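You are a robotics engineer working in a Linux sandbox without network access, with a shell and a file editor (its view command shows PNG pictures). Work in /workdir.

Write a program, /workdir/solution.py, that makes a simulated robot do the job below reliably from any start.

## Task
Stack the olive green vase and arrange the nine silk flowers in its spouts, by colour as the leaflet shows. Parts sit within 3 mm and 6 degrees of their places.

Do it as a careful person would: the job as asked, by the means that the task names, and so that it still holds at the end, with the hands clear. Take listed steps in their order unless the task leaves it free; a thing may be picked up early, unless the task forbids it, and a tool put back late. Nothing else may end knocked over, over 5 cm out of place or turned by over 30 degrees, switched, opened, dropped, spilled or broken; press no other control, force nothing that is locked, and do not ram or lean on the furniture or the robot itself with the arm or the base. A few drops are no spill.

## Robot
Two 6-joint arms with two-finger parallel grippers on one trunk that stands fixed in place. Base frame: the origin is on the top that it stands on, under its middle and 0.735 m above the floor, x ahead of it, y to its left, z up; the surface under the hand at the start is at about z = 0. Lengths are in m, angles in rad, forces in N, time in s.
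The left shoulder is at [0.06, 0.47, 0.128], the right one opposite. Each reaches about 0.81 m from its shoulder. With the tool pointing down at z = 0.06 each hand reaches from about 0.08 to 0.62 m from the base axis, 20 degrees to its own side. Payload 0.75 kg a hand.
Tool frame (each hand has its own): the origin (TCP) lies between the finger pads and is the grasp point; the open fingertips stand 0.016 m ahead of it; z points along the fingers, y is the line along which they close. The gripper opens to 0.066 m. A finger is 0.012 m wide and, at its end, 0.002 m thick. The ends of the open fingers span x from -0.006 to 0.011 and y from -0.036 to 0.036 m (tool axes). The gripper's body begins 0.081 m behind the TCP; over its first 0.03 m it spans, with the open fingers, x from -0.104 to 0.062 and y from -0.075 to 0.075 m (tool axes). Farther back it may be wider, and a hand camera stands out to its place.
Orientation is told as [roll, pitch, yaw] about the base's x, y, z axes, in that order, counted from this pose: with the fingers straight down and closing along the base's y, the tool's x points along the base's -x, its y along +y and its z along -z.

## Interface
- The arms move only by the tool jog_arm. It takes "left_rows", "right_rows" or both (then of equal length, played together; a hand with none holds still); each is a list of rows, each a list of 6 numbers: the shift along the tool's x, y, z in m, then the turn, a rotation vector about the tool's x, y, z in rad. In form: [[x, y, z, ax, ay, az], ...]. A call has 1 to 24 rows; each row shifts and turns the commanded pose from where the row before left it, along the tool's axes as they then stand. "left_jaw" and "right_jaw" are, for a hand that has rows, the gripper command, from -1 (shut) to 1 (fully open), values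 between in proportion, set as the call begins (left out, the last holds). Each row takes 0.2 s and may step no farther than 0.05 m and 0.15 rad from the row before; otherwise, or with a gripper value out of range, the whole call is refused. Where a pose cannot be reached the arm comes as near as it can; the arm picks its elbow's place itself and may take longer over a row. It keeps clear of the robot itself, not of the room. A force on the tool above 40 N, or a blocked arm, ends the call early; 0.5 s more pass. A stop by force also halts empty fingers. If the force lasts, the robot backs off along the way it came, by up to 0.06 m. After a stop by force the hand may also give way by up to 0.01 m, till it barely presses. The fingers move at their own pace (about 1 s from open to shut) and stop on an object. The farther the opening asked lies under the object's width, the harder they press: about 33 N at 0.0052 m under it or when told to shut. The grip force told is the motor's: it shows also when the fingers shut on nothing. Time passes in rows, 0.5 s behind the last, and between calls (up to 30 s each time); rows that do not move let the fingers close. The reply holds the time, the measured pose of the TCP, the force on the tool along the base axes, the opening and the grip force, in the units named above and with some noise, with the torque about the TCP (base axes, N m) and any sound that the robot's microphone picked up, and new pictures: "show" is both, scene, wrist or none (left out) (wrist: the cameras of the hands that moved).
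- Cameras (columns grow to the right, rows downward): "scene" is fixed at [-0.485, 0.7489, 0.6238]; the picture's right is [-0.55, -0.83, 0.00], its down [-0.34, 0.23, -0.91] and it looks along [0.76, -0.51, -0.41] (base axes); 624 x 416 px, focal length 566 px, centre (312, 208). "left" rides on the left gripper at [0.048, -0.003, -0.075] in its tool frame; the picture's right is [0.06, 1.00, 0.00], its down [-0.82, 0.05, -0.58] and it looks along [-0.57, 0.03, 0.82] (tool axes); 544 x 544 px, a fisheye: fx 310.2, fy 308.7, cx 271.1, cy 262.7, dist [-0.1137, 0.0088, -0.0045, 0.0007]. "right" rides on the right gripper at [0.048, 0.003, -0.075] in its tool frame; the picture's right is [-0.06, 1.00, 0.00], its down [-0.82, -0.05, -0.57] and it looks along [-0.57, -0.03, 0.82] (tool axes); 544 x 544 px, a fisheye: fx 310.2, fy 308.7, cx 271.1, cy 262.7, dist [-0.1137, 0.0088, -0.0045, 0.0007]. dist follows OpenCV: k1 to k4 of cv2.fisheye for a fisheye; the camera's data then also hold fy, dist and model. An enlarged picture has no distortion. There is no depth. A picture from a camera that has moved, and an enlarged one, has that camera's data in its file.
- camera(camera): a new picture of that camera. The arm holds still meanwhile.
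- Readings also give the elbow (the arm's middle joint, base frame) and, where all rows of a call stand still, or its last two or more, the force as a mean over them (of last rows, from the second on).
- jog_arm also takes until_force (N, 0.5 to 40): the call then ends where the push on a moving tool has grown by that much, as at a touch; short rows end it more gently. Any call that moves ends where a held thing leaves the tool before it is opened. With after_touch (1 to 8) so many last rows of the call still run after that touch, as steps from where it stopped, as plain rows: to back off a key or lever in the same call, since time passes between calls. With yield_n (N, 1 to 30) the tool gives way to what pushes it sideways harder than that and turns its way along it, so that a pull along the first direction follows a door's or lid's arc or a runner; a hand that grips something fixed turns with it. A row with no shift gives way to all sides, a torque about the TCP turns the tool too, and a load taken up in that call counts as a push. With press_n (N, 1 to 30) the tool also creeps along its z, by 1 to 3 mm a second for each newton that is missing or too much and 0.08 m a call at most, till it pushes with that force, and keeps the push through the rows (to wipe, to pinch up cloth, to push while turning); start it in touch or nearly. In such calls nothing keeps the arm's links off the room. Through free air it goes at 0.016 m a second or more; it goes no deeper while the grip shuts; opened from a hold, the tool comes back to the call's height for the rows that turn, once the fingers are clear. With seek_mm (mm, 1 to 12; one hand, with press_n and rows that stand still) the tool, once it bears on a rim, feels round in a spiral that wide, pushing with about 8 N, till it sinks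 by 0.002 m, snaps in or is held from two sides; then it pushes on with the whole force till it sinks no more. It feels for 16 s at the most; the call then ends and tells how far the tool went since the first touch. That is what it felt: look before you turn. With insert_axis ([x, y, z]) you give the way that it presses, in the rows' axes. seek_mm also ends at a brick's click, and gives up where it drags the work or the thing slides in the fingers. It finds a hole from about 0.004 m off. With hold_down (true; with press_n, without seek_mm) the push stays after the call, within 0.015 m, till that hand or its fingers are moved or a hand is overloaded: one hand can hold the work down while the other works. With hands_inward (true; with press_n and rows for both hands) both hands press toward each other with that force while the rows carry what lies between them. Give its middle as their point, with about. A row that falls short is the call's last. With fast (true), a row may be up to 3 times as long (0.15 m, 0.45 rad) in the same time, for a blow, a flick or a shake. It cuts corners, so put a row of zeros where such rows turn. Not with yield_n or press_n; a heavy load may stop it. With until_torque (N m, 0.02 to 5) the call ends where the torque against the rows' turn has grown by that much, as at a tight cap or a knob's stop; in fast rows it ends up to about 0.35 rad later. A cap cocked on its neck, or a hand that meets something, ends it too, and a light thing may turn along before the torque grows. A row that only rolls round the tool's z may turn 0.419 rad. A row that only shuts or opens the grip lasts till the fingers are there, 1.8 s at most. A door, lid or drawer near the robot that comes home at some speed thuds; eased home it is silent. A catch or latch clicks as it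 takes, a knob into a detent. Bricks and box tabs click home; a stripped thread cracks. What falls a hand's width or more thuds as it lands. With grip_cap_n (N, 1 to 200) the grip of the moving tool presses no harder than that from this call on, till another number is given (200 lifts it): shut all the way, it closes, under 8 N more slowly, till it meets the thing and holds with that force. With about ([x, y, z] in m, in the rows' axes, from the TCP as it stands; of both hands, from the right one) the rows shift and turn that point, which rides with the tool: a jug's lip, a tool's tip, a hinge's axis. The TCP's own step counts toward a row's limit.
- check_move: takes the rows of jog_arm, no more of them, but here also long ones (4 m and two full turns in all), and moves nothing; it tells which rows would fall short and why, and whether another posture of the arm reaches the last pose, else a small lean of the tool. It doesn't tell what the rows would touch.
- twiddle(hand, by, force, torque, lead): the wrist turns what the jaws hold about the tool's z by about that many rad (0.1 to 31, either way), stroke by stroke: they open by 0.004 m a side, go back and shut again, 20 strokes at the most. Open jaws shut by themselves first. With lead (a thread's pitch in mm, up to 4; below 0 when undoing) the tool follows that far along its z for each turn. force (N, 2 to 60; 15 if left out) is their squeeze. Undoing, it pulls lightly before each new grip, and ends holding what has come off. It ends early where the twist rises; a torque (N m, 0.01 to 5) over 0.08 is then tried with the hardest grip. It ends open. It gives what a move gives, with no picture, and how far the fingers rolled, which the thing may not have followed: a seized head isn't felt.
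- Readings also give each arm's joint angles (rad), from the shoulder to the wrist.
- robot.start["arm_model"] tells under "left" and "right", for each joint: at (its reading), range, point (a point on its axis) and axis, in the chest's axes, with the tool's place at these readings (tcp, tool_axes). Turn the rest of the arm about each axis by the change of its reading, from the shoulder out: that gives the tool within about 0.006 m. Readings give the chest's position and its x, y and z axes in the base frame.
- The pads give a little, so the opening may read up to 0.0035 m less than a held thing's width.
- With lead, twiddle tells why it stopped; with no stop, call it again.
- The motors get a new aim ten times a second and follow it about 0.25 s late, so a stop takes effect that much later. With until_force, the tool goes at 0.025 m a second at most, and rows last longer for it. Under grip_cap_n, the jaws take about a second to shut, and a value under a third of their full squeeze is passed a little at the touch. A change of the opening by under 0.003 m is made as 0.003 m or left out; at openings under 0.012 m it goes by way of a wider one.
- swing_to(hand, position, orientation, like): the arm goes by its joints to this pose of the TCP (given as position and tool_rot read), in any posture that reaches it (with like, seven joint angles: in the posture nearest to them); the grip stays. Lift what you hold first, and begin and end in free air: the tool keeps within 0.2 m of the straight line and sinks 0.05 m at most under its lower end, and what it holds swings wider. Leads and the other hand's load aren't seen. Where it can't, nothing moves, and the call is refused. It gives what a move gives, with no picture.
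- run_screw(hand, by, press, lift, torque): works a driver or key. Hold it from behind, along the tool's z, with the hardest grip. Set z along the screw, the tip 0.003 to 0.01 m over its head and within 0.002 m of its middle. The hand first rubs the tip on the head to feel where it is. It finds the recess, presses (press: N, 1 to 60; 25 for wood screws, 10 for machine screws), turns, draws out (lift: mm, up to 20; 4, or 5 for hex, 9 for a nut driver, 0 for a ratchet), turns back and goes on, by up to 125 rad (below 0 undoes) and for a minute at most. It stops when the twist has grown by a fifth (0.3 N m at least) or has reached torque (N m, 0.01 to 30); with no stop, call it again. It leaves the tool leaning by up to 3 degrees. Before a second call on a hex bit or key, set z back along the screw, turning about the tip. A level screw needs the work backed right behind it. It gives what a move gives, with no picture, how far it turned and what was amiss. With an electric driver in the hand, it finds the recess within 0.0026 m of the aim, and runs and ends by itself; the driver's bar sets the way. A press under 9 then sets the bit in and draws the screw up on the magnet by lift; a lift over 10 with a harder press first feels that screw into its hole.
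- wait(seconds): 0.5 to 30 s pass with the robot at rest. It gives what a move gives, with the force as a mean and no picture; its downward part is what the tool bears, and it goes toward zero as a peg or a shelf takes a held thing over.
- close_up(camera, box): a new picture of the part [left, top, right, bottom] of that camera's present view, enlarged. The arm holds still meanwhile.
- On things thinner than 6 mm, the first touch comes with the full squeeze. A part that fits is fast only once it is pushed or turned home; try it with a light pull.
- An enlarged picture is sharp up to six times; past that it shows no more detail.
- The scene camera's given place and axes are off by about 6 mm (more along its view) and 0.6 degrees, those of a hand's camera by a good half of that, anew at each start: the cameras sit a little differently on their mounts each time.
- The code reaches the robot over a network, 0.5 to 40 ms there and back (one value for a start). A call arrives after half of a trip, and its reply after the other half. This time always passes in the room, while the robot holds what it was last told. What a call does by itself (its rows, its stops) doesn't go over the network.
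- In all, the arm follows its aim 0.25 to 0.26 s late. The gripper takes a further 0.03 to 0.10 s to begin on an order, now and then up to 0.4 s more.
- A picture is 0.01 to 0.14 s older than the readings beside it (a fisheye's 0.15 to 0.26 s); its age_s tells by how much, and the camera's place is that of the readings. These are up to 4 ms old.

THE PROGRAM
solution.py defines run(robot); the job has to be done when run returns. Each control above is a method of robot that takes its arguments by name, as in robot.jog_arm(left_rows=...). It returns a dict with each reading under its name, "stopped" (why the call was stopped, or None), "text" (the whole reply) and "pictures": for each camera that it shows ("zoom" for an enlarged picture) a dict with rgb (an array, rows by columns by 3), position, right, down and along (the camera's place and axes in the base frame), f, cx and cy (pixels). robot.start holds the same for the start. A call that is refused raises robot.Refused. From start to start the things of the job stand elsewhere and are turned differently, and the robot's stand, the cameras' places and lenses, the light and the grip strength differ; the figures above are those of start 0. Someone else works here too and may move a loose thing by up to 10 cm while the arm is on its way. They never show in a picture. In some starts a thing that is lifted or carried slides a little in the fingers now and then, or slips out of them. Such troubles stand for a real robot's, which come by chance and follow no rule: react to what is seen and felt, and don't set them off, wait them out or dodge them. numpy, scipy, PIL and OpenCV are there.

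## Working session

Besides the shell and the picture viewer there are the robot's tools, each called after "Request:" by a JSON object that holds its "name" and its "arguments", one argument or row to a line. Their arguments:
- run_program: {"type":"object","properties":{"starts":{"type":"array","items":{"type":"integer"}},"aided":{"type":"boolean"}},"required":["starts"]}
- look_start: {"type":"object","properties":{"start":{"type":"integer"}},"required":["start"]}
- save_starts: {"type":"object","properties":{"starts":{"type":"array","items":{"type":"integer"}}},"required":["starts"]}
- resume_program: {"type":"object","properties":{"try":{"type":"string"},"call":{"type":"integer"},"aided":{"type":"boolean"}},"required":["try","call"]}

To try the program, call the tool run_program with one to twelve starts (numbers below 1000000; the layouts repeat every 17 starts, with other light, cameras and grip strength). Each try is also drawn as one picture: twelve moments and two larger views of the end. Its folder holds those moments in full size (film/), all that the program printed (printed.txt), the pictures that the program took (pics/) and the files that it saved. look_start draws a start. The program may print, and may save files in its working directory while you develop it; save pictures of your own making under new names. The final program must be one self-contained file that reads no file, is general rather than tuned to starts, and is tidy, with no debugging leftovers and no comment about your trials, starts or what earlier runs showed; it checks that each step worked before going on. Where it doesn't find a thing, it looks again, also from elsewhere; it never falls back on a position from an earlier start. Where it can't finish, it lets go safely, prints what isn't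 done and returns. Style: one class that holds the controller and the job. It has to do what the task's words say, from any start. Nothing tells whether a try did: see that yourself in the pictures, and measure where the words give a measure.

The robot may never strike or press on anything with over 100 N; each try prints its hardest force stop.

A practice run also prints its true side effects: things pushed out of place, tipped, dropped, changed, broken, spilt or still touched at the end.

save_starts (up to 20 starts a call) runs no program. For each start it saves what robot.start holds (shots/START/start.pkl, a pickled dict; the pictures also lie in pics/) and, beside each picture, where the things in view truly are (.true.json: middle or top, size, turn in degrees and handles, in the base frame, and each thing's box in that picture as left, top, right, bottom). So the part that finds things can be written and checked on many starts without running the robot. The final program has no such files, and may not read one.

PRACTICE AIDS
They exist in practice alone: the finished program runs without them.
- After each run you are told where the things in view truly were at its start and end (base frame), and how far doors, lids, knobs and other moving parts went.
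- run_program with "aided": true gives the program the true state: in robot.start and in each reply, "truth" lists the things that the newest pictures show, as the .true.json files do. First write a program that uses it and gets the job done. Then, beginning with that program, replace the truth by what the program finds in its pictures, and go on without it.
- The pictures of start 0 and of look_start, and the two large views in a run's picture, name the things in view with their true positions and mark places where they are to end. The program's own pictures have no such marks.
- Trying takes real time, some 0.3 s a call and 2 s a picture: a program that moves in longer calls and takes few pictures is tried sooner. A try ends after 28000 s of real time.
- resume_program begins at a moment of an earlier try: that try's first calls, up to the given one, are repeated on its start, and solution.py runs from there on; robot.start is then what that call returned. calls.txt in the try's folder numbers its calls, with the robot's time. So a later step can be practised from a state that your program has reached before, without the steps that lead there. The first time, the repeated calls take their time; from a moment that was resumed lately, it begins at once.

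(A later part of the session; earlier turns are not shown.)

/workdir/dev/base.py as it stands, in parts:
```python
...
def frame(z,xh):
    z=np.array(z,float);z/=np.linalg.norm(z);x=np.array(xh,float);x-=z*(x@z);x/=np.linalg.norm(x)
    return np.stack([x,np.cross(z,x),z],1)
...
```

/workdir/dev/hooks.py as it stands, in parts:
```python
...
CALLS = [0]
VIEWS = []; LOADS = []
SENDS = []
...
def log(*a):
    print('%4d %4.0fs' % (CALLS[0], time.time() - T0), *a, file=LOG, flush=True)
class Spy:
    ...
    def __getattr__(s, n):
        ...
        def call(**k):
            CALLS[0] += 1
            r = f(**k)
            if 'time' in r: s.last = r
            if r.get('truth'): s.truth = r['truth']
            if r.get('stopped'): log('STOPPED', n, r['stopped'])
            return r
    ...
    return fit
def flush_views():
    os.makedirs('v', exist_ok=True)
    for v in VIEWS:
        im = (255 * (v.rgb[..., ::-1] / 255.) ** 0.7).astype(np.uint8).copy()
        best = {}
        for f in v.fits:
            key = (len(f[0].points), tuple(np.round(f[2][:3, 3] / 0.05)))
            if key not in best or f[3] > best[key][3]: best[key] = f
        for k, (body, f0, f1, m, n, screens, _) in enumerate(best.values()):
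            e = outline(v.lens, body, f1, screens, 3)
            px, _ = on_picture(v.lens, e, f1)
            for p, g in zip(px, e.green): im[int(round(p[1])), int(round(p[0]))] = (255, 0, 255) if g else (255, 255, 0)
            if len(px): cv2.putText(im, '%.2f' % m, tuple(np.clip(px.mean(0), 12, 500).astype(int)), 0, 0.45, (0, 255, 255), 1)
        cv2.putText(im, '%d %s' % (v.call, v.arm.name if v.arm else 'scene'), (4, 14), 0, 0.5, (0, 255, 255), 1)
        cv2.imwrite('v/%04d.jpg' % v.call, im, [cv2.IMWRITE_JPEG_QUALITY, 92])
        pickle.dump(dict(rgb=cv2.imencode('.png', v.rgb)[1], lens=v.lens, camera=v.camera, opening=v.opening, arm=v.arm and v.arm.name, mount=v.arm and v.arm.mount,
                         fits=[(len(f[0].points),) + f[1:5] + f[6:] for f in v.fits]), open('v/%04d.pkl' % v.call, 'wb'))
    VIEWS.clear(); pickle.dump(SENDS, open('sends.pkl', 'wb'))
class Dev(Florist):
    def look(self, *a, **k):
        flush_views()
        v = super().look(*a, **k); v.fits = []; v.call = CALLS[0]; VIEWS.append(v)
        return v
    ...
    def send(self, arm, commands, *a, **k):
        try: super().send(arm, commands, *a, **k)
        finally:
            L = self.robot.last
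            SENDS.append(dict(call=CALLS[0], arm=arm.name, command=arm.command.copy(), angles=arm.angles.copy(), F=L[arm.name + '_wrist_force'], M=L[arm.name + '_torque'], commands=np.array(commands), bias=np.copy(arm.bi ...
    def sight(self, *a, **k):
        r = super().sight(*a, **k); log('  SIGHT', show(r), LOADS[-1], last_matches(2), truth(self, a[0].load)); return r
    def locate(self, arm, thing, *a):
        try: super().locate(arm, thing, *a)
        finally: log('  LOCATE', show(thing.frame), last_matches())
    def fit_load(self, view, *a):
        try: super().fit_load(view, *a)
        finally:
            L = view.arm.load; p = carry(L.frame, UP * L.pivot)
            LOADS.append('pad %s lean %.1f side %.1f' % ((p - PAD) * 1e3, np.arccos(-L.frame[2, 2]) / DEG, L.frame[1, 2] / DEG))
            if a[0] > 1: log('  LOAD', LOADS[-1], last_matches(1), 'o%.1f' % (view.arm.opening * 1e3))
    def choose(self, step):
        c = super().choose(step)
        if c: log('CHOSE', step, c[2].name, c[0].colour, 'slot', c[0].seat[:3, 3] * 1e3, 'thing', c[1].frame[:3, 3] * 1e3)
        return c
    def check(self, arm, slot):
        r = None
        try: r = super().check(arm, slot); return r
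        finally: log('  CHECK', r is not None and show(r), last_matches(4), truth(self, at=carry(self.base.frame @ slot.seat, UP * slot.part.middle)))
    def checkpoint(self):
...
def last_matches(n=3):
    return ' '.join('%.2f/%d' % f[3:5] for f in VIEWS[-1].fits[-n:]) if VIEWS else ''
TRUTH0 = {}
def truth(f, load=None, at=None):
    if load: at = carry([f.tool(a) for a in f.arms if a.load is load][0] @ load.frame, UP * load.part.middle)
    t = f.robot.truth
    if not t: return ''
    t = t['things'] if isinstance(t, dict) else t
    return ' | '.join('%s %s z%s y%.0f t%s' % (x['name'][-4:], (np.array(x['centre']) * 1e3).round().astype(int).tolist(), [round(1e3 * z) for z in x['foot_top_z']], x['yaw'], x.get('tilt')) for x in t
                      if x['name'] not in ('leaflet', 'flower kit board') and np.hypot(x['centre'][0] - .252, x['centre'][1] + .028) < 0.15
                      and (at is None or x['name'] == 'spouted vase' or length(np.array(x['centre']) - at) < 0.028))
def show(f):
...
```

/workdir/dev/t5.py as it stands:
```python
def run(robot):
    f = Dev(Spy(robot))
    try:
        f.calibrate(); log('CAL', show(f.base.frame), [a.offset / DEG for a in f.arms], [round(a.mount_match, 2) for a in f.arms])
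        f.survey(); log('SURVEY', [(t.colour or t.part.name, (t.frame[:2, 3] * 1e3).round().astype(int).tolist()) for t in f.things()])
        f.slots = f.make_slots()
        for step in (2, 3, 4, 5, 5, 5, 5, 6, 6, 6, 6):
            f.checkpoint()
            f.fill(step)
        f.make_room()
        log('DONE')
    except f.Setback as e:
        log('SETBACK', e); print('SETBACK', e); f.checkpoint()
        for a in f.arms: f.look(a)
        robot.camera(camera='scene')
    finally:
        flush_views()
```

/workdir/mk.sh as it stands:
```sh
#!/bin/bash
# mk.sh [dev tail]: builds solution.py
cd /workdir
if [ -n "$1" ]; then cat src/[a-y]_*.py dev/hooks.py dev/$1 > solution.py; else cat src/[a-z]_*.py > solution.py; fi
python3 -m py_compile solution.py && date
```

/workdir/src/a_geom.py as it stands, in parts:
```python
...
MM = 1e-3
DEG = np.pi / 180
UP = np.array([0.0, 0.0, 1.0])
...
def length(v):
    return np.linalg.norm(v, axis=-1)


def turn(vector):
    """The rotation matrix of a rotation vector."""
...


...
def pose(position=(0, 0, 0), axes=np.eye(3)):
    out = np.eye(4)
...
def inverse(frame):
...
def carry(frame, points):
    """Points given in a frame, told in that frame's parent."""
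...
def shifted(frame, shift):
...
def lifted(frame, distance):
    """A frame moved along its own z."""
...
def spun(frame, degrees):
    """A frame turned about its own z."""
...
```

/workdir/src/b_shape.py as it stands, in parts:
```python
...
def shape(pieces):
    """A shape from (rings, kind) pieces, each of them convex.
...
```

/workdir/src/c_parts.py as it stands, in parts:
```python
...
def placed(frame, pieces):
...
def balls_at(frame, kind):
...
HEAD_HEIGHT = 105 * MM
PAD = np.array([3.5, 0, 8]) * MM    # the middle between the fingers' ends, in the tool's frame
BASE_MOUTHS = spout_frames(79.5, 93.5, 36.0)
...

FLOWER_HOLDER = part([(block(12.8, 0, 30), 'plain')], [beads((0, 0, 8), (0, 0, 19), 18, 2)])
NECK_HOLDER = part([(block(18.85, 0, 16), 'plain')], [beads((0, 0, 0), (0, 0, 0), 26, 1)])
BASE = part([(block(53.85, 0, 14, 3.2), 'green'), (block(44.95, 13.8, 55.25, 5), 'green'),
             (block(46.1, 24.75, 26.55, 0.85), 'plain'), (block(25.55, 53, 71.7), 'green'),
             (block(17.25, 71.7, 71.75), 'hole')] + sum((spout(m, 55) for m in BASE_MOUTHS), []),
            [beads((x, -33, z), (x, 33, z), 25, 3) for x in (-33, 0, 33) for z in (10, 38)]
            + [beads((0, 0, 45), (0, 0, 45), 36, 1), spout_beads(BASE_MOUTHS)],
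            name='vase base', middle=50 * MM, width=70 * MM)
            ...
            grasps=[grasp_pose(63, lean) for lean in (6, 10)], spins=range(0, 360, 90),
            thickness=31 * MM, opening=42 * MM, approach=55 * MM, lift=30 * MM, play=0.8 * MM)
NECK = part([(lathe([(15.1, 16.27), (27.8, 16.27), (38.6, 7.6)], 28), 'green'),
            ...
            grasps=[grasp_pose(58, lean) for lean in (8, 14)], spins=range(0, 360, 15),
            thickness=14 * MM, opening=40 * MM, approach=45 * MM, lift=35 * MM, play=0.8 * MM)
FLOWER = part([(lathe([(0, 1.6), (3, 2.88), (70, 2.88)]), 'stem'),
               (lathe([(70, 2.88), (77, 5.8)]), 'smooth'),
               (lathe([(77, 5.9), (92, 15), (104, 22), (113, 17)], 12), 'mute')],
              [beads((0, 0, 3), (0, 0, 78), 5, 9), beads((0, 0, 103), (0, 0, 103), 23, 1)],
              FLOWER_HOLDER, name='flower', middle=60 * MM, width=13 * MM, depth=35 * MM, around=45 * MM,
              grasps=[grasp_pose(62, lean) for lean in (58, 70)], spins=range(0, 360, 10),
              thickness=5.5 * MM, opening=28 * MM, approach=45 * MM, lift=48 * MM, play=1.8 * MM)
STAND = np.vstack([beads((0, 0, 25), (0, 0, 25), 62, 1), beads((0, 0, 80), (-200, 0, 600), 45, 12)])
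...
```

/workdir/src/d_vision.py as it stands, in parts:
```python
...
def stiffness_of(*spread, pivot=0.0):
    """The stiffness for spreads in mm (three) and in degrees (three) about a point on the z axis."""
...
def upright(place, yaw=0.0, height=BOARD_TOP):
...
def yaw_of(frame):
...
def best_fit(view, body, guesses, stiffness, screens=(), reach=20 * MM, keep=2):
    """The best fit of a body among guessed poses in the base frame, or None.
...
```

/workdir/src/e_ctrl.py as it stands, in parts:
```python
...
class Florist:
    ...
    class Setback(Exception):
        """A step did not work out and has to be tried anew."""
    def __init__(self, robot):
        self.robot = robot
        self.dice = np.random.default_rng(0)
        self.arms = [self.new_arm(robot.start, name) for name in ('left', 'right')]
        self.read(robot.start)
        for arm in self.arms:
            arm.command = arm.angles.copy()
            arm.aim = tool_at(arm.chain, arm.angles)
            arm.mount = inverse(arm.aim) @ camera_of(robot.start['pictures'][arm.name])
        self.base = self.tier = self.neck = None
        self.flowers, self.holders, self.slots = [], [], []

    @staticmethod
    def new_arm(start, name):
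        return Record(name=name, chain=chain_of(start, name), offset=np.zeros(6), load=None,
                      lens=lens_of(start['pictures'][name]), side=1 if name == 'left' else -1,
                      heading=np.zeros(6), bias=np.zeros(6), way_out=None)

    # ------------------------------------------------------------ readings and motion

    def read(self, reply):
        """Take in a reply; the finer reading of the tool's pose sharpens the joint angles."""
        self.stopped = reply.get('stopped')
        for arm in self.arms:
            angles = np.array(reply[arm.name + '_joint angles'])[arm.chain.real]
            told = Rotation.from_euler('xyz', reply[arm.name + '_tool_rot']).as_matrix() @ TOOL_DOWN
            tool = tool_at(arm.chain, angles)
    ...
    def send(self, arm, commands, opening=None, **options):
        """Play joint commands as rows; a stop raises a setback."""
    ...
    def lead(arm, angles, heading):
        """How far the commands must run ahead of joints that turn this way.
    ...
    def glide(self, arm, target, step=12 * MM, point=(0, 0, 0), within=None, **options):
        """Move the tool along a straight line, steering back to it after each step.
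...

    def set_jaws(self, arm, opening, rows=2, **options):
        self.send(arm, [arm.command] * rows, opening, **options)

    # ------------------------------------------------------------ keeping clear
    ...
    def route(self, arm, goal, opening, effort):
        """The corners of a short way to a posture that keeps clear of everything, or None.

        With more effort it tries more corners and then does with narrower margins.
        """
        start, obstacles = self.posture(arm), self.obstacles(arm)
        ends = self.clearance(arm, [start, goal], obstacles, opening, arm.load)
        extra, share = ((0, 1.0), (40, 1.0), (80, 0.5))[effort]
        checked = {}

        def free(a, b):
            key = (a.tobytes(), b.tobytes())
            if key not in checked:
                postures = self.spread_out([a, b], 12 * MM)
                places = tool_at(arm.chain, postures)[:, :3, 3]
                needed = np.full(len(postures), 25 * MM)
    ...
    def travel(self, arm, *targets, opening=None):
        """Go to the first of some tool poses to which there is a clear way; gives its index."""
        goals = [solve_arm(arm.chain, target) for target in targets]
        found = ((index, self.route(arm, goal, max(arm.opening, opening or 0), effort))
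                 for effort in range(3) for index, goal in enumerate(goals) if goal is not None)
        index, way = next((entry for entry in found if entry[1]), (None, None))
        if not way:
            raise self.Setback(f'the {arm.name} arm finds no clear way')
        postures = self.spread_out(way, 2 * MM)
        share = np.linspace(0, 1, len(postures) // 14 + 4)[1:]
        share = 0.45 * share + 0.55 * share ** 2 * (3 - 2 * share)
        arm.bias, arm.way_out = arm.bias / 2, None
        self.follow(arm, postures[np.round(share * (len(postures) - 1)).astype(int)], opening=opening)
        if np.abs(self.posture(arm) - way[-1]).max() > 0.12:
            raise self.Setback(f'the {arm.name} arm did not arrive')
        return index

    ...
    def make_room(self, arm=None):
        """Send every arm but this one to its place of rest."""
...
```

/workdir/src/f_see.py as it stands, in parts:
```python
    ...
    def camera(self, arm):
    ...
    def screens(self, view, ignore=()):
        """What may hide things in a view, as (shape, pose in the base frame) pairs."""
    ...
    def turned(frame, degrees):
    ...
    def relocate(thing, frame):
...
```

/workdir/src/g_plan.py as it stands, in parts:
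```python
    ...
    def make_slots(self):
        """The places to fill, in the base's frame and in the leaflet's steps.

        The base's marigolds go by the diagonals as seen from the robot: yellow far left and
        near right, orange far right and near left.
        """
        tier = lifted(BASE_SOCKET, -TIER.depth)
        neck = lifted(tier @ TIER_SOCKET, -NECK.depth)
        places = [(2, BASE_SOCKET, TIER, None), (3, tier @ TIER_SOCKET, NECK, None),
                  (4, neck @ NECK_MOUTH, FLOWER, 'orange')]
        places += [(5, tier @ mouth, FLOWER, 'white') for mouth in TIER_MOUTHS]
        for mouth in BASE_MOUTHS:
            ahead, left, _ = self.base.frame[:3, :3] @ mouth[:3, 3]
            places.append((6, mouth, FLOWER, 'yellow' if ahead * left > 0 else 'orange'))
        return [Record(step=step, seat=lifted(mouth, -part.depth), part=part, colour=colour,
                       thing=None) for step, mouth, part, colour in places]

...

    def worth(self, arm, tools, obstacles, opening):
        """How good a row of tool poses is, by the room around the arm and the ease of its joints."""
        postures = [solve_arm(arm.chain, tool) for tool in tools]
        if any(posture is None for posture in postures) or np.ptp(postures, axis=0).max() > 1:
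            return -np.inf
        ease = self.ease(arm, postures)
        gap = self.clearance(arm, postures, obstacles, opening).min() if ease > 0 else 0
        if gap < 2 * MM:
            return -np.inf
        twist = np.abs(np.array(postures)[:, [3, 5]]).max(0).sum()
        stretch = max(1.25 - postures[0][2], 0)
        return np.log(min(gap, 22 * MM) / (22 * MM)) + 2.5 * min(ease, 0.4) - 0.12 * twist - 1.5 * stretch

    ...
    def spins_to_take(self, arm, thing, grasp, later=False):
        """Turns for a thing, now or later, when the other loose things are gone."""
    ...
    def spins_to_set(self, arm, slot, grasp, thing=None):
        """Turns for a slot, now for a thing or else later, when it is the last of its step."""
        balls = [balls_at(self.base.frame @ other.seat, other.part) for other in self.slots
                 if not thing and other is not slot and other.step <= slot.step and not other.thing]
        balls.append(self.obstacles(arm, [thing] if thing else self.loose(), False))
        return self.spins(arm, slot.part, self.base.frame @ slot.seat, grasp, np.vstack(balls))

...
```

```bash
cd /workdir && python3 - <<'EOF'
p='src/e_ctrl.py'; s=open(p).read()
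s=s.replace("((0, 1.0), (40, 1.0), (80, 0.5))[effort]","((0, 1.0), (100, 1.0), (150, 0.6), (200, 0.25))[effort]").replace("for effort in range(3)","for effort in range(4)")
s=s.replace('''    def set_jaws(self, arm, opening, rows=2, **options):
        self.send(arm, [arm.command] * rows, opening, **options)
''','''    def set_jaws(self, arm, opening, rows):
        self.send(arm, [arm.command] * rows, opening)

    def slacken(self, arm):
        """Take the push off a hand without moving it."""
        arm.heading = np.zeros(6)
        self.send(arm, [arm.angles + self.lead(arm, arm.angles, arm.heading)])
''')
open(p,'w').write(s)

p='src/g_plan.py'; s=open(p).read()
old=s[s.index("        return [Record(step=step, seat="):s.index("    def worth(self")]
s=s.replace(old,'''        slots = []
        for step, mouth, part, colour in places:
            sag = turn([0, STEM_SAG * (mouth[2, 2] < 0.99), 0])
            rest = lifted(mouth, -part.depth / 2) @ lifted(pose(axes=sag), -part.depth / 2)
            slots.append(Record(step=step, seat=lifted(mouth, -part.depth), rest=rest, part=part,
                                colour=colour, thing=None))
        return slots

    def settle(self, frame):
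        """Take the base to stand at a pose, and with it all that sits in it."""
        self.base.frame = frame
        for slot in self.slots:
            if slot.thing:
                slot.thing.frame = frame @ slot.rest

''')
s=s.replace("balls_at(self.base.frame @ other.seat, other.part)","balls_at(self.base.frame @ other.rest, other.part)")
open(p,'w').write(s)

p='src/c_parts.py'; s=open(p).read()
s=s.replace("PAD = np.array","STEM_SAG = 4 * DEG                  # how far a stem leans over in a slanted spout\nPAD = np.array")
s=s.replace("lift=30 * MM, play=0.8 * MM)","lift=30 * MM, play=0.8 * MM,\n            tries=ROUND_ABOUT)")
s=s.replace("lift=35 * MM, play=0.8 * MM)","lift=35 * MM, play=0.8 * MM,\n            tries=ROUND_ABOUT)")
s=s.replace("lift=48 * MM, play=1.8 * MM)","lift=48 * MM, play=1.8 * MM,\n              tries=NEAR_AND_FAR)")
s=s.replace("FLOWER_HOLDER = part(","""# Shifts of the aim, in mm along a part's x and y, for one try after another at setting it in.
ROUND_ABOUT = [(0, 0), (0, 0), (1.2, 0), (-1.2, 0), (0, 1.2), (0, -1.2), (2.4, 0), (-2.4, 0)]
NEAR_AND_FAR = [(0, 0), (-4, 0), (4, 0), (0, 0), (-8, 0), (8, 0)]

FLOWER_HOLDER = part(""",1)
open(p,'w').write(s)
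EOF
cat > src/h_job.py <<'EOF'

    # ------------------------------------------------------------ taking a thing

    def locate(self, arm, thing, slack):
        """Look at a thing where it stands or lies and put its pose right; slack is in mm."""
        body = thing.part.standing if thing.holder else thing.part.shape
        view = self.look(arm, carry(thing.frame, body.points[body.points[:, 2] < 0.1]),
                         margin=12 + 5 * slack)
        turns = (0, -8, 8) if slack > 3 else (0,)
        fit = best_fit(view, body, self.turned(thing.frame, turns),
                       stiffness_of(slack, slack, slack, 1, 1, 5, pivot=thing.part.middle),
                       self.screens(view, [thing]), reach=3 * slack * MM)
        if not fit or fit.match < 0.6:
            raise self.Setback(f'the {thing.part.name} is not where it was')
        self.relocate(thing, fit.place)

    def take(self, arm, thing, grasp):
        """Grasp a thing and lift it clear of its holder."""
        part = thing.part

        def aim(spin, back=0.0):
            return lifted(spun(thing.frame, spin) @ grasp, -back)

        self.make_room(arm)
        spins = [spin for _, spin in self.spins_to_take(arm, thing, grasp)[:4]]
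        spin = spins[self.travel(arm, *(aim(spin, part.approach) for spin in spins),
                                 opening=part.opening)]
        self.locate(arm, thing, 6)
        self.glide(arm, aim(spin, part.approach - 10 * MM), point=PAD)
        arm.way_out = aim(spin, part.approach)
        self.locate(arm, thing, 2)
        for _ in range(3):
            self.glide(arm, aim(spin), point=PAD, within=1.3 * MM)
            self.locate(arm, thing, 1.5)
            if length(carry(self.tool(arm), PAD) - carry(aim(spin), PAD)) < 1.8 * MM:
                break
        held = inverse(self.tool(arm)) @ spun(thing.frame, spin)
        self.set_jaws(arm, 0.0, rows=4)
        if not self.grips(arm, part):
            raise self.Setback(f'the fingers missed the {part.name}')
        arm.load = Record(thing=thing, part=part, frame=held, pivot=carry(grasp, PAD)[2])
        arm.way_out = shifted(self.tool(arm), thing.frame[:3, 2] * part.lift)
        self.glide(arm, arm.way_out, 8 * MM, within=3 * MM)
        self.fit_load(self.look(arm, self.load_points(arm)), 3)

    @staticmethod
    def grips(arm, part):
        return 0.35 * part.thickness < arm.opening < part.thickness + 8 * MM

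    # ------------------------------------------------------------ setting it in

    def load_points(self, arm):
        points = arm.load.part.shape.points
        return carry(self.tool(arm) @ arm.load.frame, points[points[:, 2] < 0.095])

    def fit_load(self, view, slack):
        """Put right how the load sits between the fingers; slack is in mm and degrees."""
        load, tool = view.arm.load, view.camera @ inverse(view.arm.mount)
        if not self.grips(view.arm, load.part):
            raise self.Setback(f'the {load.part.name} has slipped from the fingers')
        guesses = [lifted(tool @ load.frame, slide * MM) for slide in (0, -4, 4, -8, -12)]
        fit = best_fit(view, load.part.shape, guesses,
                       stiffness_of(slack / 2, slack / 2, slack, slack / 2, slack, slack,
                                    pivot=load.pivot),
                       self.screens(view, [load.thing]), reach=2 * slack * MM, keep=5)
        if not fit or fit.match < 0.55:
            raise self.Setback(f'the {load.part.name} has shifted in the fingers')
        load.frame = inverse(tool) @ fit.place

    def stack(self, without=None):
        """The shape of the vase as far as it is stacked, and the things that make it up."""
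        stacked = [slot for slot in self.slots
                   if slot.thing and slot.thing is not without and slot.part is not FLOWER]
        body = shape(BASE.pieces + sum((placed(slot.seat, slot.part.pieces) for slot in stacked), []))
        return body, [self.base] + [slot.thing for slot in stacked]

    def sight_vase(self, arm, slot, slack, points):
        """Look at a slot and some more points, and put the vase's pose right; gives the view."""
        body, members = self.stack(without=slot.thing)
        mouth = carry(slot.seat, UP * slot.part.depth)
        near = body.points[length(body.points - mouth) < slot.part.around + 6 * slack * MM]
        view = self.look(arm, np.vstack([carry(self.base.frame, near), points]))
        fit = best_fit(view, body, [self.base.frame],
                       stiffness_of(slack, slack, slack, slack / 4, slack / 4, slack / 2, pivot=mouth[2]),
                       self.screens(view, members), reach=3 * slack * MM)
        if not fit or fit.match < 0.55:
            raise self.Setback('the vase is not where it was')
        self.settle(fit.place)
        return view

    def over_seat(self, arm, slot):
        """Where the load's foot is in the frame of its seat."""
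        return (inverse(self.base.frame @ slot.seat) @ self.tool(arm) @ arm.load.frame)[:3, 3]

    def sight(self, arm, slot, slack):
        """Look at the load and its slot; gives where the load's foot is over its seat."""
        self.fit_load(self.sight_vase(arm, slot, slack, self.load_points(arm)), slack / 2)
        return self.over_seat(arm, slot)

    def lower(self, arm, slot, aim, lag):
        """Lower the load along its slot till it is held up and trails its aim by so much."""
        goal = height = self.over_seat(arm, slot)[2]
        while height - goal < lag and height > -4 * MM:
            bias, goal = arm.bias.copy(), goal - 4.5 * MM
            self.glide(arm, aim(goal), step=30 * MM, learn=0.3)
            height = self.over_seat(arm, slot)[2]
            if height - goal > 2.5 * MM:
                arm.bias = bias

    def set_in(self, arm, slot):
        """Bring the load over its slot, thread it in and push it home."""
        part, load, aside = slot.part, arm.load, np.zeros(3)

        def over(spin, height):
            return shifted(spun(lifted(self.base.frame @ slot.seat, height), spin), 0)

        def aim(height):
            return over(spin, height) @ pose(aside) @ inverse(load.frame)

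        spins = [spin for _, spin in self.spins_to_set(arm, slot, inverse(load.frame), load.thing)[:4]]
        spin = spins[self.travel(arm, *(over(spin, part.depth + 28 * MM) @ inverse(load.frame)
                                        for spin in spins))]
        self.sight(arm, slot, 6)
        arm.way_out = aim(part.depth + 28 * MM)
        for shift in part.tries:
            aside[:2] = np.array(shift) * MM
            for _ in range(4):
                self.glide(arm, aim(part.depth + 5 * MM), point=load.frame[:3, 3], within=0.8 * part.play)
                foot = self.sight(arm, slot, 2)
                if length((foot - turn(UP * spin * DEG) @ aside)[:2]) < part.play:
                    break
            for lag in (5.5 * MM, 9 * MM):
                self.lower(arm, slot, aim, lag)
                height = self.sight(arm, slot, 2)[2]
                if height < 3 * MM:
                    return
                if height > part.depth - 6 * MM:
                    break
        raise self.Setback(f'the {part.name} does not go in')

    def release(self, arm, slot):
        """Let go of the load in its slot and draw back."""
        part, thing = slot.part, arm.load.thing
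        self.slacken(arm)
        self.set_jaws(arm, part.opening, rows=3)
        arm.load, slot.thing, thing.slot, thing.holder = None, thing, slot, None
        self.settle(self.base.frame)
        arm.way_out = lifted(self.tool(arm), -part.approach)
        self.glide(arm, arm.way_out, 16 * MM)

    def check(self, arm, slot):
        """How a thing that was let go sits in its slot: its pose in the frame of its seat."""
        part, thing = slot.part, slot.thing
        view = self.sight_vase(arm, slot, 4, carry(thing.frame, part.shape.points))
        fit = best_fit(view, part.shape, [lifted(thing.frame, up * MM) for up in (0, 4, 8)],
                       stiffness_of(1, 1, 3, 3, 3, 3, pivot=part.depth / 2),
                       self.screens(view, [thing]), reach=5 * MM, keep=3)
        if not fit or fit.match < 0.5:
            raise self.Setback(f'the {part.name} is not in its place')
        return inverse(self.base.frame @ slot.seat) @ fit.place

    def fill(self, step):
        """Fill one more slot of a step."""
        slot, thing, arm, grasp = self.choose(step)
        self.take(arm, thing, grasp)
        self.set_in(arm, slot)
        self.release(arm, slot)
        self.check(arm, slot)
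        self.settle(upright(self.base.frame[:2, 3], yaw_of(self.base.frame)))
EOF
python3 - <<'EOF'
p='/workdir/src/h_job.py'; s=open(p).read()
s=s.replace("return shifted(spun(lifted(self.base.frame @ slot.seat, height), spin), 0)","return spun(lifted(self.base.frame @ slot.seat, height), spin)")
open(p,'w').write(s)
p='/workdir/dev/hooks.py'; s=open(p).read()
s=s.replace("r = super().sight(*a, **k); log('  SIGHT', show(r), LOADS[-1], last_matches(2), truth(self, a[0].load)); return r",
"r = super().sight(*a, **k); log('  SIGHT', show(inverse(self.base.frame @ a[1].seat) @ self.tool(a[0]) @ a[0].load.frame), LOADS[-1], last_matches(), truth(self, a[0].load)); return r\n    def lower(self, arm, slot, aim, lag):\n        super().lower(arm, slot, aim, lag); log('  LOWERED', self.over_seat(arm, slot) * 1e3, 'F', self.robot.last[arm.name + '_wrist_force'])")
s=s.replace("if a[0] > 1: log('  LOAD', LOADS[-1], last_matches(1)","if a[0] > 1: log('  LOAD', LOADS[-1], last_matches()")
s=s.replace("last_matches(4)","last_matches()")
s=s.replace("""    return ' '.join('%.2f/%d' % f[3:5] for f in VIEWS[-1].fits[-n:]) if VIEWS else ''""",
"""    best = {}
    for f in VIEWS[-1].fits if VIEWS else ():
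        if f[3] >= best.get(len(f[0].points), (0,))[0]: best[len(f[0].points)] = f[3:5]
    return ' '.join('%.2f/%d' % b for b in best.values())""")
s=s.replace("            if r.get('truth'): s.truth = r['truth']\n","""            if r.get('truth') and r.get('pictures'):
                s.truth = r['truth']; TRUTHS.append((CALLS[0], r['truth']))
""")
s=s.replace("VIEWS = []; LOADS = []","VIEWS = []; LOADS = []; TRUTHS = []")
s=s.replace("VIEWS.clear(); pickle.dump(SENDS, open('sends.pkl', 'wb'))","VIEWS.clear()\ndef flush_all():\n    flush_views(); pickle.dump(SENDS, open('sends.pkl', 'wb')); pickle.dump(TRUTHS, open('truths.pkl', 'wb'))")
s=s.replace("t=L['time']))","t=L['time'], opening=arm.opening, grip=arm.grip, text=L.get('text', '') if 'sound' in L.get('text', '') else ''))")
open(p,'w').write(s)
p='/workdir/dev/t5.py'; s=open(p).read()
s=s.replace("        flush_views()","        flush_all()")
s=s.replace("        for a in f.arms: f.look(a)\n        robot.camera(camera='scene')","        for a in f.arms: f.look(a)\n        f.robot.camera(camera='scene')")
open(p,'w').write(s)
EOF
./mk.sh t5.py
```

```text
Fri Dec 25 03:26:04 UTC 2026
```

Request:
{"name": "run_program", "arguments": {
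  "starts": [24,25,26,27,28,29],
  "aided": true
}}

```text
start 24: the program ran to its end; ended at 739 s after 532 calls; force stops 0; side effects: none; picture: runs/023_start24/film.png
truly, at the start (base frame, m): vase tier middle [0.186, 0.137, 0.057], turned -78.0 degrees; vase neck middle [0.254, -0.206, 0.047], turned -78.0 degrees; silk marigold middle [0.344, 0.309, 0.067], turned -78.0 degrees; silk marigold middle [0.362, -0.229, 0.067], turned -78.0 degrees; silk marigold middle [0.292, -0.336, 0.067], turned -78.0 degrees; silk marigold middle [0.281, 0.198, 0.067], turned -78.0 degrees; silk daisy middle [0.458, -0.301, 0.067], turned -78.0 degrees; silk daisy middle [0.158, 0.269, 0.067], turned -78.0 degrees; silk daisy middle [0.251, 0.289, 0.067], turned -78.0 degrees; silk daisy middle [0.458, -0.205, 0.067], turned -78.0 degrees; silk marigold middle [0.373, 0.218, 0.067], turned -78.0 degrees; spouted vase middle [0.252, -0.028, 0.059], turned -78.0 degrees; flower kit board middle [0.335, -0.01, 0.02], turned -78.0 degrees
truly, at the end (base frame, m): vase tier middle [0.254, -0.028, 0.115], turned -79.0 degrees; vase neck middle [0.253, -0.028, 0.161], turned -35.0 degrees; silk marigold middle [0.252, -0.03, 0.221], turned -110.0 degrees; silk marigold middle [0.2, -0.109, 0.12], turned -61.0 degrees; silk marigold middle [0.333, -0.081, 0.121], turned -131.0 degrees; silk marigold middle [0.307, 0.051, 0.12], turned -165.0 degrees; silk daisy middle [0.301, -0.06, 0.179], turned -110.0 degrees; silk daisy middle [0.286, 0.019, 0.179], turned 159.0 degrees; silk daisy middle [0.207, 0.003, 0.179], turned -103.0 degrees; silk daisy middle [0.222, -0.075, 0.179], turned -174.0 degrees; silk marigold middle [0.174, 0.024, 0.12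], turned -115.0 degrees; spouted vase middle [0.253, -0.029, 0.059], turned -79.0 degrees; colour fan deck middle [0.25, -0.625, 0.009], turned -4.0 degrees; leaflet middle [0.569, 0.507, 0.133], turned -86.0 degrees; flower kit board middle [0.335, -0.01, 0.02], turned -78.0 degrees

start 25: the program ran to its end; ended at 749 s after 547 calls; force stops 0; side effects: none; picture: runs/023_start25/film.png
truly, at the start (base frame, m): vase tier middle [0.186, 0.137, 0.057], turned -78.0 degrees; vase neck middle [0.254, -0.206, 0.047], turned -78.0 degrees; silk marigold middle [0.344, 0.309, 0.067], turned -78.0 degrees; silk marigold middle [0.362, -0.229, 0.067], turned -78.0 degrees; silk marigold middle [0.292, -0.336, 0.067], turned -78.0 degrees; silk marigold middle [0.281, 0.198, 0.067], turned -78.0 degrees; silk daisy middle [0.458, -0.301, 0.067], turned -78.0 degrees; silk daisy middle [0.158, 0.269, 0.067], turned -78.0 degrees; silk daisy middle [0.251, 0.289, 0.067], turned -78.0 degrees; silk daisy middle [0.458, -0.205, 0.067], turned -78.0 degrees; silk marigold middle [0.373, 0.218, 0.067], turned -78.0 degrees; spouted vase middle [0.252, -0.028, 0.059], turned -78.0 degrees; flower kit board middle [0.335, -0.01, 0.02], turned -78.0 degrees; leaflet middle [0.567, 0.457, 0.133], turned -86.0 degrees
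truly, at the end (base frame, m): vase tier middle [0.253, -0.027, 0.115], turned -78.0 degrees; vase neck middle [0.253, -0.026, 0.161], turned -33.0 degrees; silk marigold middle [0.251, -0.029, 0.221], turned -110.0 degrees; silk marigold middle [0.2, -0.108, 0.12], turned -58.0 degrees; silk marigold middle [0.333, -0.079, 0.121], turned -128.0 degrees; silk marigold middle [0.304, 0.053, 0.12], turned -164.0 degrees; silk daisy middle [0.3, -0.058, 0.179], turned -105.0 degrees; silk daisy middle [0.283, 0.021, 0.179], turned 161.0 degrees; silk daisy middle [0.205, 0.004, 0.179], turned -92.0 degrees; silk daisy middle [0.222, -0.075, 0.179], turned -178.0 degrees; silk marigold middle [0.172, 0.024, 0.121], turned -118.0 degrees; spouted vase middle [0.252, -0.028, 0.059], turned -78.0 degrees; colour fan deck middle [0.25, -0.625, 0.009], turned -4.0 degrees; leaflet middle [0.567, 0.457, 0.133], turned -86.0 degrees; flower kit board middle [0.335, -0.01, 0.02], turned -78.0 degrees

start 26: the program ran to its end; ended at 733 s after 539 calls; force stops 0; side effects: none; picture: runs/023_start26/film.png
truly, at the start (base frame, m): vase tier middle [0.186, 0.137, 0.057], turned -78.0 degrees; vase neck middle [0.254, -0.206, 0.047], turned -78.0 degrees; silk marigold middle [0.344, 0.309, 0.067], turned -78.0 degrees; silk marigold middle [0.362, -0.229, 0.067], turned -78.0 degrees; silk marigold middle [0.292, -0.336, 0.067], turned -78.0 degrees; silk marigold middle [0.281, 0.198, 0.067], turned -78.0 degrees; silk daisy middle [0.458, -0.301, 0.067], turned -78.0 degrees; silk daisy middle [0.158, 0.269, 0.067], turned -78.0 degrees; silk daisy middle [0.251, 0.289, 0.067], turned -78.0 degrees; silk daisy middle [0.458, -0.205,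 0.067], turned -78.0 degrees; silk marigold middle [0.373, 0.218, 0.067], turned -78.0 degrees; spouted vase middle [0.252, -0.028, 0.059], turned -78.0 degrees; flower kit board middle [0.335, -0.01, 0.02], turned -78.0 degrees; leaflet middle [0.54, 0.512, 0.133], turned -75.0 degrees
truly, at the end (base frame, m): vase tier middle [0.253, -0.028, 0.115], turned -78.0 degrees; vase neck middle [0.253, -0.028, 0.161], turned -33.0 degrees; silk marigold middle [0.253, -0.025, 0.221], turned -50.0 degrees; silk marigold middle [0.2, -0.108, 0.12], turned -59.0 degrees; silk marigold middle [0.333, -0.078, 0.121], turned -122.0 degrees; silk marigold middle [0.304, 0.053, 0.121], turned -173.0 degrees; silk daisy middle [0.3, -0.059, 0.179], turned -102.0 degrees; silk daisy middle [0.284, 0.019, 0.179], turned 174.0 degrees; silk daisy middle [0.205, 0.002, 0.179], turned -92.0 degrees; silk daisy middle [0.222, -0.076, 0.179], turned 178.0 degrees; silk marigold middle [0.172, 0.024, 0.12], turned -73.0 degrees; spouted vase middle [0.252, -0.028, 0.059], turned -78.0 degrees; leaflet middle [0.54, 0.512, 0.133], turned -75.0 degrees; colour fan deck middle [0.25, -0.625, 0.009], turned -4.0 degrees; flower kit board middle [0.335, -0.01, 0.02], turned -78.0 degrees

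start 27: the program ran to its end; ended at 775 s after 569 calls; force stops 0; side effects: none; picture: runs/023_start27/film.png
truly, at the start (base frame, m): vase tier middle [0.186, 0.137, 0.057], turned -78.0 degrees; vase neck middle [0.254, -0.206, 0.047], turned -78.0 degrees; silk marigold middle [0.344, 0.309, 0.067], turned -78.0 degrees; silk marigold middle [0.362, -0.229, 0.067], turned -78.0 degrees; silk marigold middle [0.292, -0.336, 0.067], turned -78.0 degrees; silk marigold middle [0.281, 0.198, 0.067], turned -78.0 degrees; silk daisy middle [0.458, -0.301, 0.067], turned -78.0 degrees; silk daisy middle [0.158, 0.269, 0.067], turned -78.0 degrees; silk daisy middle [0.251, 0.289, 0.067], turned -78.0 degrees; silk daisy middle [0.458, -0.205, 0.067], turned -78.0 degrees; silk marigold middle [0.373, 0.218, 0.067], turned -78.0 degrees; spouted vase middle [0.252, -0.028, 0.059], turned -78.0 degrees; flower kit board middle [0.335, -0.01, 0.02], turned -78.0 degrees; leaflet middle [0.599, 0.39, 0.133], turned -91.0 degrees
truly, at the end (base frame, m): vase tier middle [0.253, -0.026, 0.115], turned -78.0 degrees; vase neck middle [0.253, -0.026, 0.161], turned -35.0 degrees; silk marigold middle [0.255, -0.027, 0.221], turned -39.0 degrees; silk marigold middle [0.2, -0.107, 0.12], turned -24.0 degrees; silk marigold middle [0.333, -0.078, 0.121], turned -122.0 degrees; silk marigold middle [0.305, 0.055, 0.122], turned 174.0 degrees; silk daisy middle [0.301, -0.057, 0.179], turned -101.0 degrees; silk daisy middle [0.284, 0.022, 0.179], turned -63.0 degrees; silk daisy middle [0.205, 0.005, 0.179], turned -92.0 degrees; silk daisy middle [0.222, -0.074, 0.179], turned -172.0 degrees; silk marigold middle [0.172, 0.025, 0.12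], turned -131.0 degrees; spouted vase middle [0.252, -0.027, 0.059], turned -78.0 degrees; colour fan deck middle [0.25, -0.625, 0.009], turned -4.0 degrees; leaflet middle [0.599, 0.39, 0.133], turned -91.0 degrees; flower kit board middle [0.335, -0.01, 0.02], turned -78.0 degrees

start 28: the program ran to its end; ended at 729 s after 539 calls; force stops 0; side effects: none; picture: runs/023_start28/film.png
truly, at the start (base frame, m): vase tier middle [0.186, 0.137, 0.057], turned -78.0 degrees; vase neck middle [0.254, -0.206, 0.047], turned -78.0 degrees; silk marigold middle [0.344, 0.309, 0.067], turned -78.0 degrees; silk marigold middle [0.362, -0.229, 0.067], turned -78.0 degrees; silk marigold middle [0.292, -0.336, 0.067], turned -78.0 degrees; silk marigold middle [0.281, 0.198, 0.067], turned -78.0 degrees; silk daisy middle [0.458, -0.301, 0.067], turned -78.0 degrees; silk daisy middle [0.158, 0.269, 0.067], turned -78.0 degrees; silk daisy middle [0.251, 0.289, 0.067], turned -78.0 degrees; silk daisy middle [0.458, -0.205, 0.067], turned -78.0 degrees; silk marigold middle [0.373, 0.218, 0.067], turned -78.0 degrees; spouted vase middle [0.252, -0.028, 0.059], turned -78.0 degrees; flower kit board middle [0.335, -0.01, 0.02], turned -78.0 degrees; leaflet middle [0.593, 0.443, 0.133], turned -94.0 degrees
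truly, at the end (base frame, m): vase tier middle [0.253, -0.027, 0.115], turned -78.0 degrees; vase neck middle [0.253, -0.027, 0.161], turned -34.0 degrees; silk marigold middle [0.252, -0.029, 0.221], turned -113.0 degrees; silk marigold middle [0.2, -0.107, 0.121], turned -50.0 degrees; silk marigold middle [0.338, -0.082, 0.126], turned -126.0 degrees; silk marigold middle [0.305, 0.053, 0.12], turned -165.0 degrees; silk daisy middle [0.301, -0.058, 0.179], turned -113.0 degrees; silk daisy middle [0.284, 0.021, 0.179], turned -64.0 degrees; silk daisy middle [0.206, 0.005, 0.179], turned -93.0 degrees; silk daisy middle [0.222, -0.074, 0.179], turned 175.0 degrees; silk marigold middle [0.173, 0.025, 0.12], turned -71.0 degrees; spouted vase middle [0.253, -0.027, 0.059], turned -78.0 degrees; colour fan deck middle [0.25, -0.625, 0.009], turned -4.0 degrees; leaflet middle [0.593, 0.443, 0.133], turned -94.0 degrees; flower kit board middle [0.335, -0.01, 0.02], turned -78.0 degrees

start 29: the program ran to its end; ended at 693 s after 517 calls; force stops 0; side effects: none; picture: runs/023_start29/film.png
truly, at the start (base frame, m): vase tier middle [0.186, 0.137, 0.057], turned -78.0 degrees; vase neck middle [0.254, -0.206, 0.047], turned -78.0 degrees; silk marigold middle [0.344, 0.309, 0.067], turned -78.0 degrees; silk marigold middle [0.362, -0.229, 0.067], turned -78.0 degrees; silk marigold middle [0.292, -0.336, 0.067], turned -78.0 degrees; silk marigold middle [0.281, 0.198, 0.067], turned -78.0 degrees; silk daisy middle [0.458, -0.301, 0.067], turned -78.0 degrees; silk daisy middle [0.158, 0.269, 0.067], turned -78.0 degrees; silk daisy middle [0.251, 0.289, 0.067], turned -78.0 degrees; silk daisy middle [0.458, -0.205,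 0.067], turned -78.0 degrees; silk marigold middle [0.373, 0.218, 0.067], turned -78.0 degrees; spouted vase middle [0.252, -0.028, 0.059], turned -78.0 degrees; flower kit board middle [0.335, -0.01, 0.02], turned -78.0 degrees; leaflet middle [0.545, 0.496, 0.133], turned -75.0 degrees
truly, at the end (base frame, m): vase tier middle [0.253, -0.027, 0.115], turned -78.0 degrees; vase neck middle [0.253, -0.026, 0.161], turned -33.0 degrees; silk marigold middle [0.253, -0.024, 0.221], turned -53.0 degrees; silk marigold middle [0.139, -0.107, 0.057], turned 7.0 degrees; silk marigold middle [0.292, -0.336, 0.067], turned -78.0 degrees; silk marigold middle [0.305, 0.052, 0.121], turned -176.0 degrees; silk daisy middle [0.3, -0.058, 0.179], turned -104.0 degrees; silk daisy middle [0.284, 0.021, 0.179], turned -63.0 degrees; silk daisy middle [0.205, 0.004, 0.179], turned -92.0 degrees; silk daisy middle [0.222, -0.075, 0.179], turned -173.0 degrees; silk marigold middle [0.172, 0.024, 0.12], turned -74.0 degrees; spouted vase middle [0.252, -0.028, 0.059], turned -78.0 degrees; flower kit board middle [0.335, -0.01, 0.02], turned -78.0 degrees; leaflet middle [0.545, 0.496, 0.133], turned -75.0 degrees
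SETBACK the flower is not in its place
```

```bash
cd /workdir && tail -16 runs/023_start28/log.txt | cut -c1-215; echo; tail -22 runs/023_start29/log.txt | cut -c1-215; python3 dev/p4.py 023_start2{4,5,6,7,8,9} | awk '/step/{print $2,$3,$8,$9,$10,$11,$12}' | tr -d '[]' | awk '{printf "%s%s(%s %s %s) ", $1,$2,$3,$4,$5; if (NR%10==0) print ""}'
```

```text
 497  647s   CHECK [-1.   0.   0.1] yaw 0.0 tilt 3.9 0.86/678 0.98/42 gold [200, -107, 121] z[59, 182] y-50 t39 | vase [253, -27, 59] z[10, 109] y-78 t0
 497  647s CHECKPOINT
 497  648s CHOSE 6 right orange slot [ 41.7 -41.7  65.2] thing [ 292.1 -335.6   10. ]
 500  654s   LOCATE [ 292.8 -333.8   11.2] yaw 12.7 tilt 0.3 0.97/183
 502  656s   LOCATE [ 292.7 -333.9   11.3] yaw 12.9 tilt 0.3 0.95/244
 506  660s   LOCATE [ 292.8 -333.3   10.8] yaw 12.8 tilt 0.6 0.94/250
 514  671s   LOAD pad [ 2.  -0.   1.8] lean 56.3 side 0.3 1.00/125 o5.0
 516  678s   LOAD pad [2.1 0.  1.9] lean 56.2 side 0.3 0.86/540 0.96/75 o5.0
 516  678s   SIGHT [-1.2 -2.7 61.1] yaw 100.6 tilt 0.3 pad [2.1 0.  1.9] lean 56.2 side 0.3 0.86/540 0.96/75 gold [360, -100, 175] z[113, 237] y-132 t36 | vase [253, -27, 59] z[10, 109] y-78 t0
 519  684s   SIGHT [-1.1  0.6 40.5] yaw 100.1 tilt 0.1 pad [ 2.2 -0.   2. ] lean 56.2 side 0.2 0.81/544 0.98/82 gold [352, -91, 158] z[96, 220] y-132 t36 | vase [253, -27, 59] z[10, 109] y-78 t0
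 524  691s   LOWERED [ 0.1  2.4 24.4] F [5.1, 1.9, 3.9]
 525  693s   SIGHT [-0.2  2.5 12.3] yaw 99.9 tilt 0.7 pad [12.2 -0.1  8.6] lean 56.2 side 0.2 0.85/621 1.00/54 gold [345, -85, 144] z[82, 207] y-132 t36 | vase [253, -27, 59] z[10, 109] y-78 t0
 530  702s   LOWERED [-0.2  1.9 -5.9] F [2.6, 1.4, 3.4]
 531  704s   SIGHT [-0.1  1.8 -5.2] yaw 100.0 tilt 0.3 pad [12.2 -0.1  8.7] lean 56.2 side 0.2 0.85/667 1.00/36 gold [336, -80, 130] z[67, 192] y-133 t36 | vase [253, -27, 59] z[10, 109] y-78 t0
 537  713s   CHECK [-0.9 -0.1  8.3] yaw -0.0 tilt 5.2 0.87/621 1.00/53 gold [338, -82, 126] z[67, 185] y-126 t41 | vase [253, -27, 59] z[10, 109] y-78 t0
 539  718s DONE

 453  552s   LOWERED [-2.1 -4.1 -1.7] F [-2.3, 9.8, 9.4]
 454  554s   SIGHT [-2.6 -3.6 -8.5] yaw -129.8 tilt 1.5 pad [7.5 0.  5.7] lean 59.1 side -0.2 0.78/536 1.00/30 gold [304, 49, 123] z[58, 187] y-168 t35 | vase [252, -28, 59] z[10, 109] y-78 t0
 460  559s   CHECK [-1.  -0.1  0.6] yaw -0.0 tilt 4.2 0.81/508 1.00/47 gold [305, 51, 121] z[57, 184] y-176 t39 | vase [252, -28, 59] z[10, 109] y-78 t0
 460  559s CHECKPOINT
 460  559s CHOSE 6 right yellow slot [-41.7 -41.7  65.2] thing [ 352.7 -230.2   10. ]
 465  569s   LOCATE [ 356.6 -227.5   11.7] yaw 12.8 tilt 0.6 0.87/191
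 467  571s   LOCATE [ 357.1 -227.5   11.9] yaw 12.9 tilt 0.7 0.86/240
 471  573s   LOCATE [ 357.2 -227.8   11.2] yaw 12.8 tilt 0.6 0.90/248
 480  582s   LOAD pad [ 2.  -0.1  2.7] lean 56.4 side 0.4 1.00/142 o5.8
 482  588s   LOAD pad [ 2.1 -0.1  2.8] lean 56.1 side 0.3 0.58/588 0.96/68 o5.6
 482  588s   SIGHT [ 1.8 -0.7 65.5] yaw -90.0 tilt 0.1 pad [ 2.1 -0.1  2.8] lean 56.1 side 0.3 0.58/588 0.96/68 gold [176, -140, 175] z[112, 238] y-60 t36 | vase [252, -28, 59] z[10, 109] y-78 t0
 486  593s   SIGHT [ 1.5 -4.8 38.9] yaw -90.2 tilt 0.8 pad [ 2.1 -0.1  2.8] lean 56.1 side 0.4 0.80/689 0.99/68 gold [185, -126, 156] z[93, 219] y-60 t36 | vase [252, -28, 59] z[10, 109] y-78 t0
 488  596s   SIGHT [-0.5 -0.6 39.5] yaw -89.9 tilt 0.4 pad [ 2.2 -0.1  2.8] lean 56.1 side 0.3 0.83/684 1.00/68 gold [190, -128, 158] z[95, 221] y-60 t36 | vase [252, -28, 59] z[10, 109] y-78 t0
 492  602s   LOWERED [-0.6 -5.8 27.1] F [-7.9, -4.5, 5.8]
 493  604s   SIGHT [-0.6 -4.6 33. ] yaw -90.2 tilt 1.1 pad [-1.1  0.2  0.6] lean 56.1 side -0.1 0.75/703 1.00/59 gold [191, -120, 147] z[84, 210] y-63 t36 | vase [252, -28, 59] z[10, 109] y-78 t0
 495  608s   SIGHT [-0.3  2.1 30.2] yaw -90.0 tilt 0.5 pad [ 5.5 -0.1  5.1] lean 56.1 side 0.1 0.83/697 0.98/56 gold [195, -128, 153] z[91, 216] y-63 t36 | vase [252, -28, 59] z[10, 109] y-78 t0
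 497  611s   SIGHT [-0.9  3.6 39.4] yaw -90.1 tilt 0.4 pad [ 5.3 -0.2  5. ] lean 56.0 side 0.2 0.76/594 0.99/78 gold [193, -134, 161] z[99, 224] y-63 t37 | vase [252, -28, 59] z[10, 109] y-78 t0
 507  621s   LOWERED [-0.3  5.6 -5.5] F [-2.1, -5.2, 0.9]
 508  623s   SIGHT [ -0.    6.  -11.7] yaw -89.9 tilt 0.5 pad [12.  -0.3  9.4] lean 56.0 side 0.2 0.80/719 1.00/26 gold [208, -112, 125] z[62, 188] y-63 t36 | vase [252, -28, 59] z[10, 109] y-78 t0
 514  631s   CHECK False 0.82/680 0.26/46 vase [252, -28, 59] z[10, 109] y-78 t0
 514  631s SETBACK the flower is not in its place
 514  631s CHECKPOINT
3r(0. 0.6 -1.2) 4l(1.4 0.2 -1.1) 5r(0.4 -0.7 -0.5) 5l(1.3 2.1 -0.7) 5l(0.8 -0.9 -1.2) 5r(0.5 -0.2 -0.2) 6l(-1.3 -0. -0.6) 6l(0.9 -0.5 -0.8) 6r(-0.4 2.7 0.3) 6r(0.6 -0.9 -1.8) 
3r(-0.1 0.8 -0.2) 4l(3.1 -0.4 -1.9) 5r(-0.2 0.2 -1.) 5l(1. 0.9 -0.) 5l(-0.2 -0.2 -0.3) 5r(1.2 -0.3 0.5) 6l(-0.2 -0.8 -1.6) 6l(0.9 -1. -0.7) 6r(1.8 1.2 -3.) 6r(-1.5 0.7 -1.7) 
3r(0.7 1.5 -2.) 4l(0.4 -0.6 -0.3) 5r(-0.4 -0.1 -2.5) 5l(2.9 0.6 0.3) 5r(-0.2 0.3 -0.4) 5l(1.8 -1.3 -1.2) 6l(2.8 -0.4 -0.6) 6l(0.7 0.6 -1.1) 6r(1.9 0.4 -0.3) 6r(-1.9 -0.7 -1.7) 
3r(1.4 1.2 -0.8) 4l(0. -0.4 -0.8) 5r(0.1 1.6 -0.8) 5l(3.9 3.1 -1.4) 5l(1.7 -2.3 -3.) 5r(1.8 -1.8 -0.2) 6l(1.7 -0.9 -3.8) 6l(3.5 -0.3 -0.1) 6r(3.8 -0.5 -1.4) 6r(-1.6 0.8 1.1) 
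3r(1.2 1.5 -1.9) 4l(3.3 -0.9 -2.4) 5r(-0.2 2. -1.6) 5l(2.9 1.4 -2.3) 5l(3.2 -0.7 -2.9) 5r(-1.9 0.2 1.1) 6l(3.5 -0.6 -0.3) 6l(1.2 0.3 0.8) 6r(0.2 1.6 -2.2) 6r(0.4 0.1 -3.2) 
3r(-0.2 1.5 -1.5) 4l(-0.2 -1. 0.9) 5r(-1.4 0.6 -0.4) 5l(2.5 0.3 -3.2) 5l(0.8 0.5 -0.7) 5r(-0.2 -0.1 -0.5) 6l(2.8 -1.7 -0.4) 6l(1.6 -0.8 -1.5) 6r(2. 0.7 -3.6) 
```

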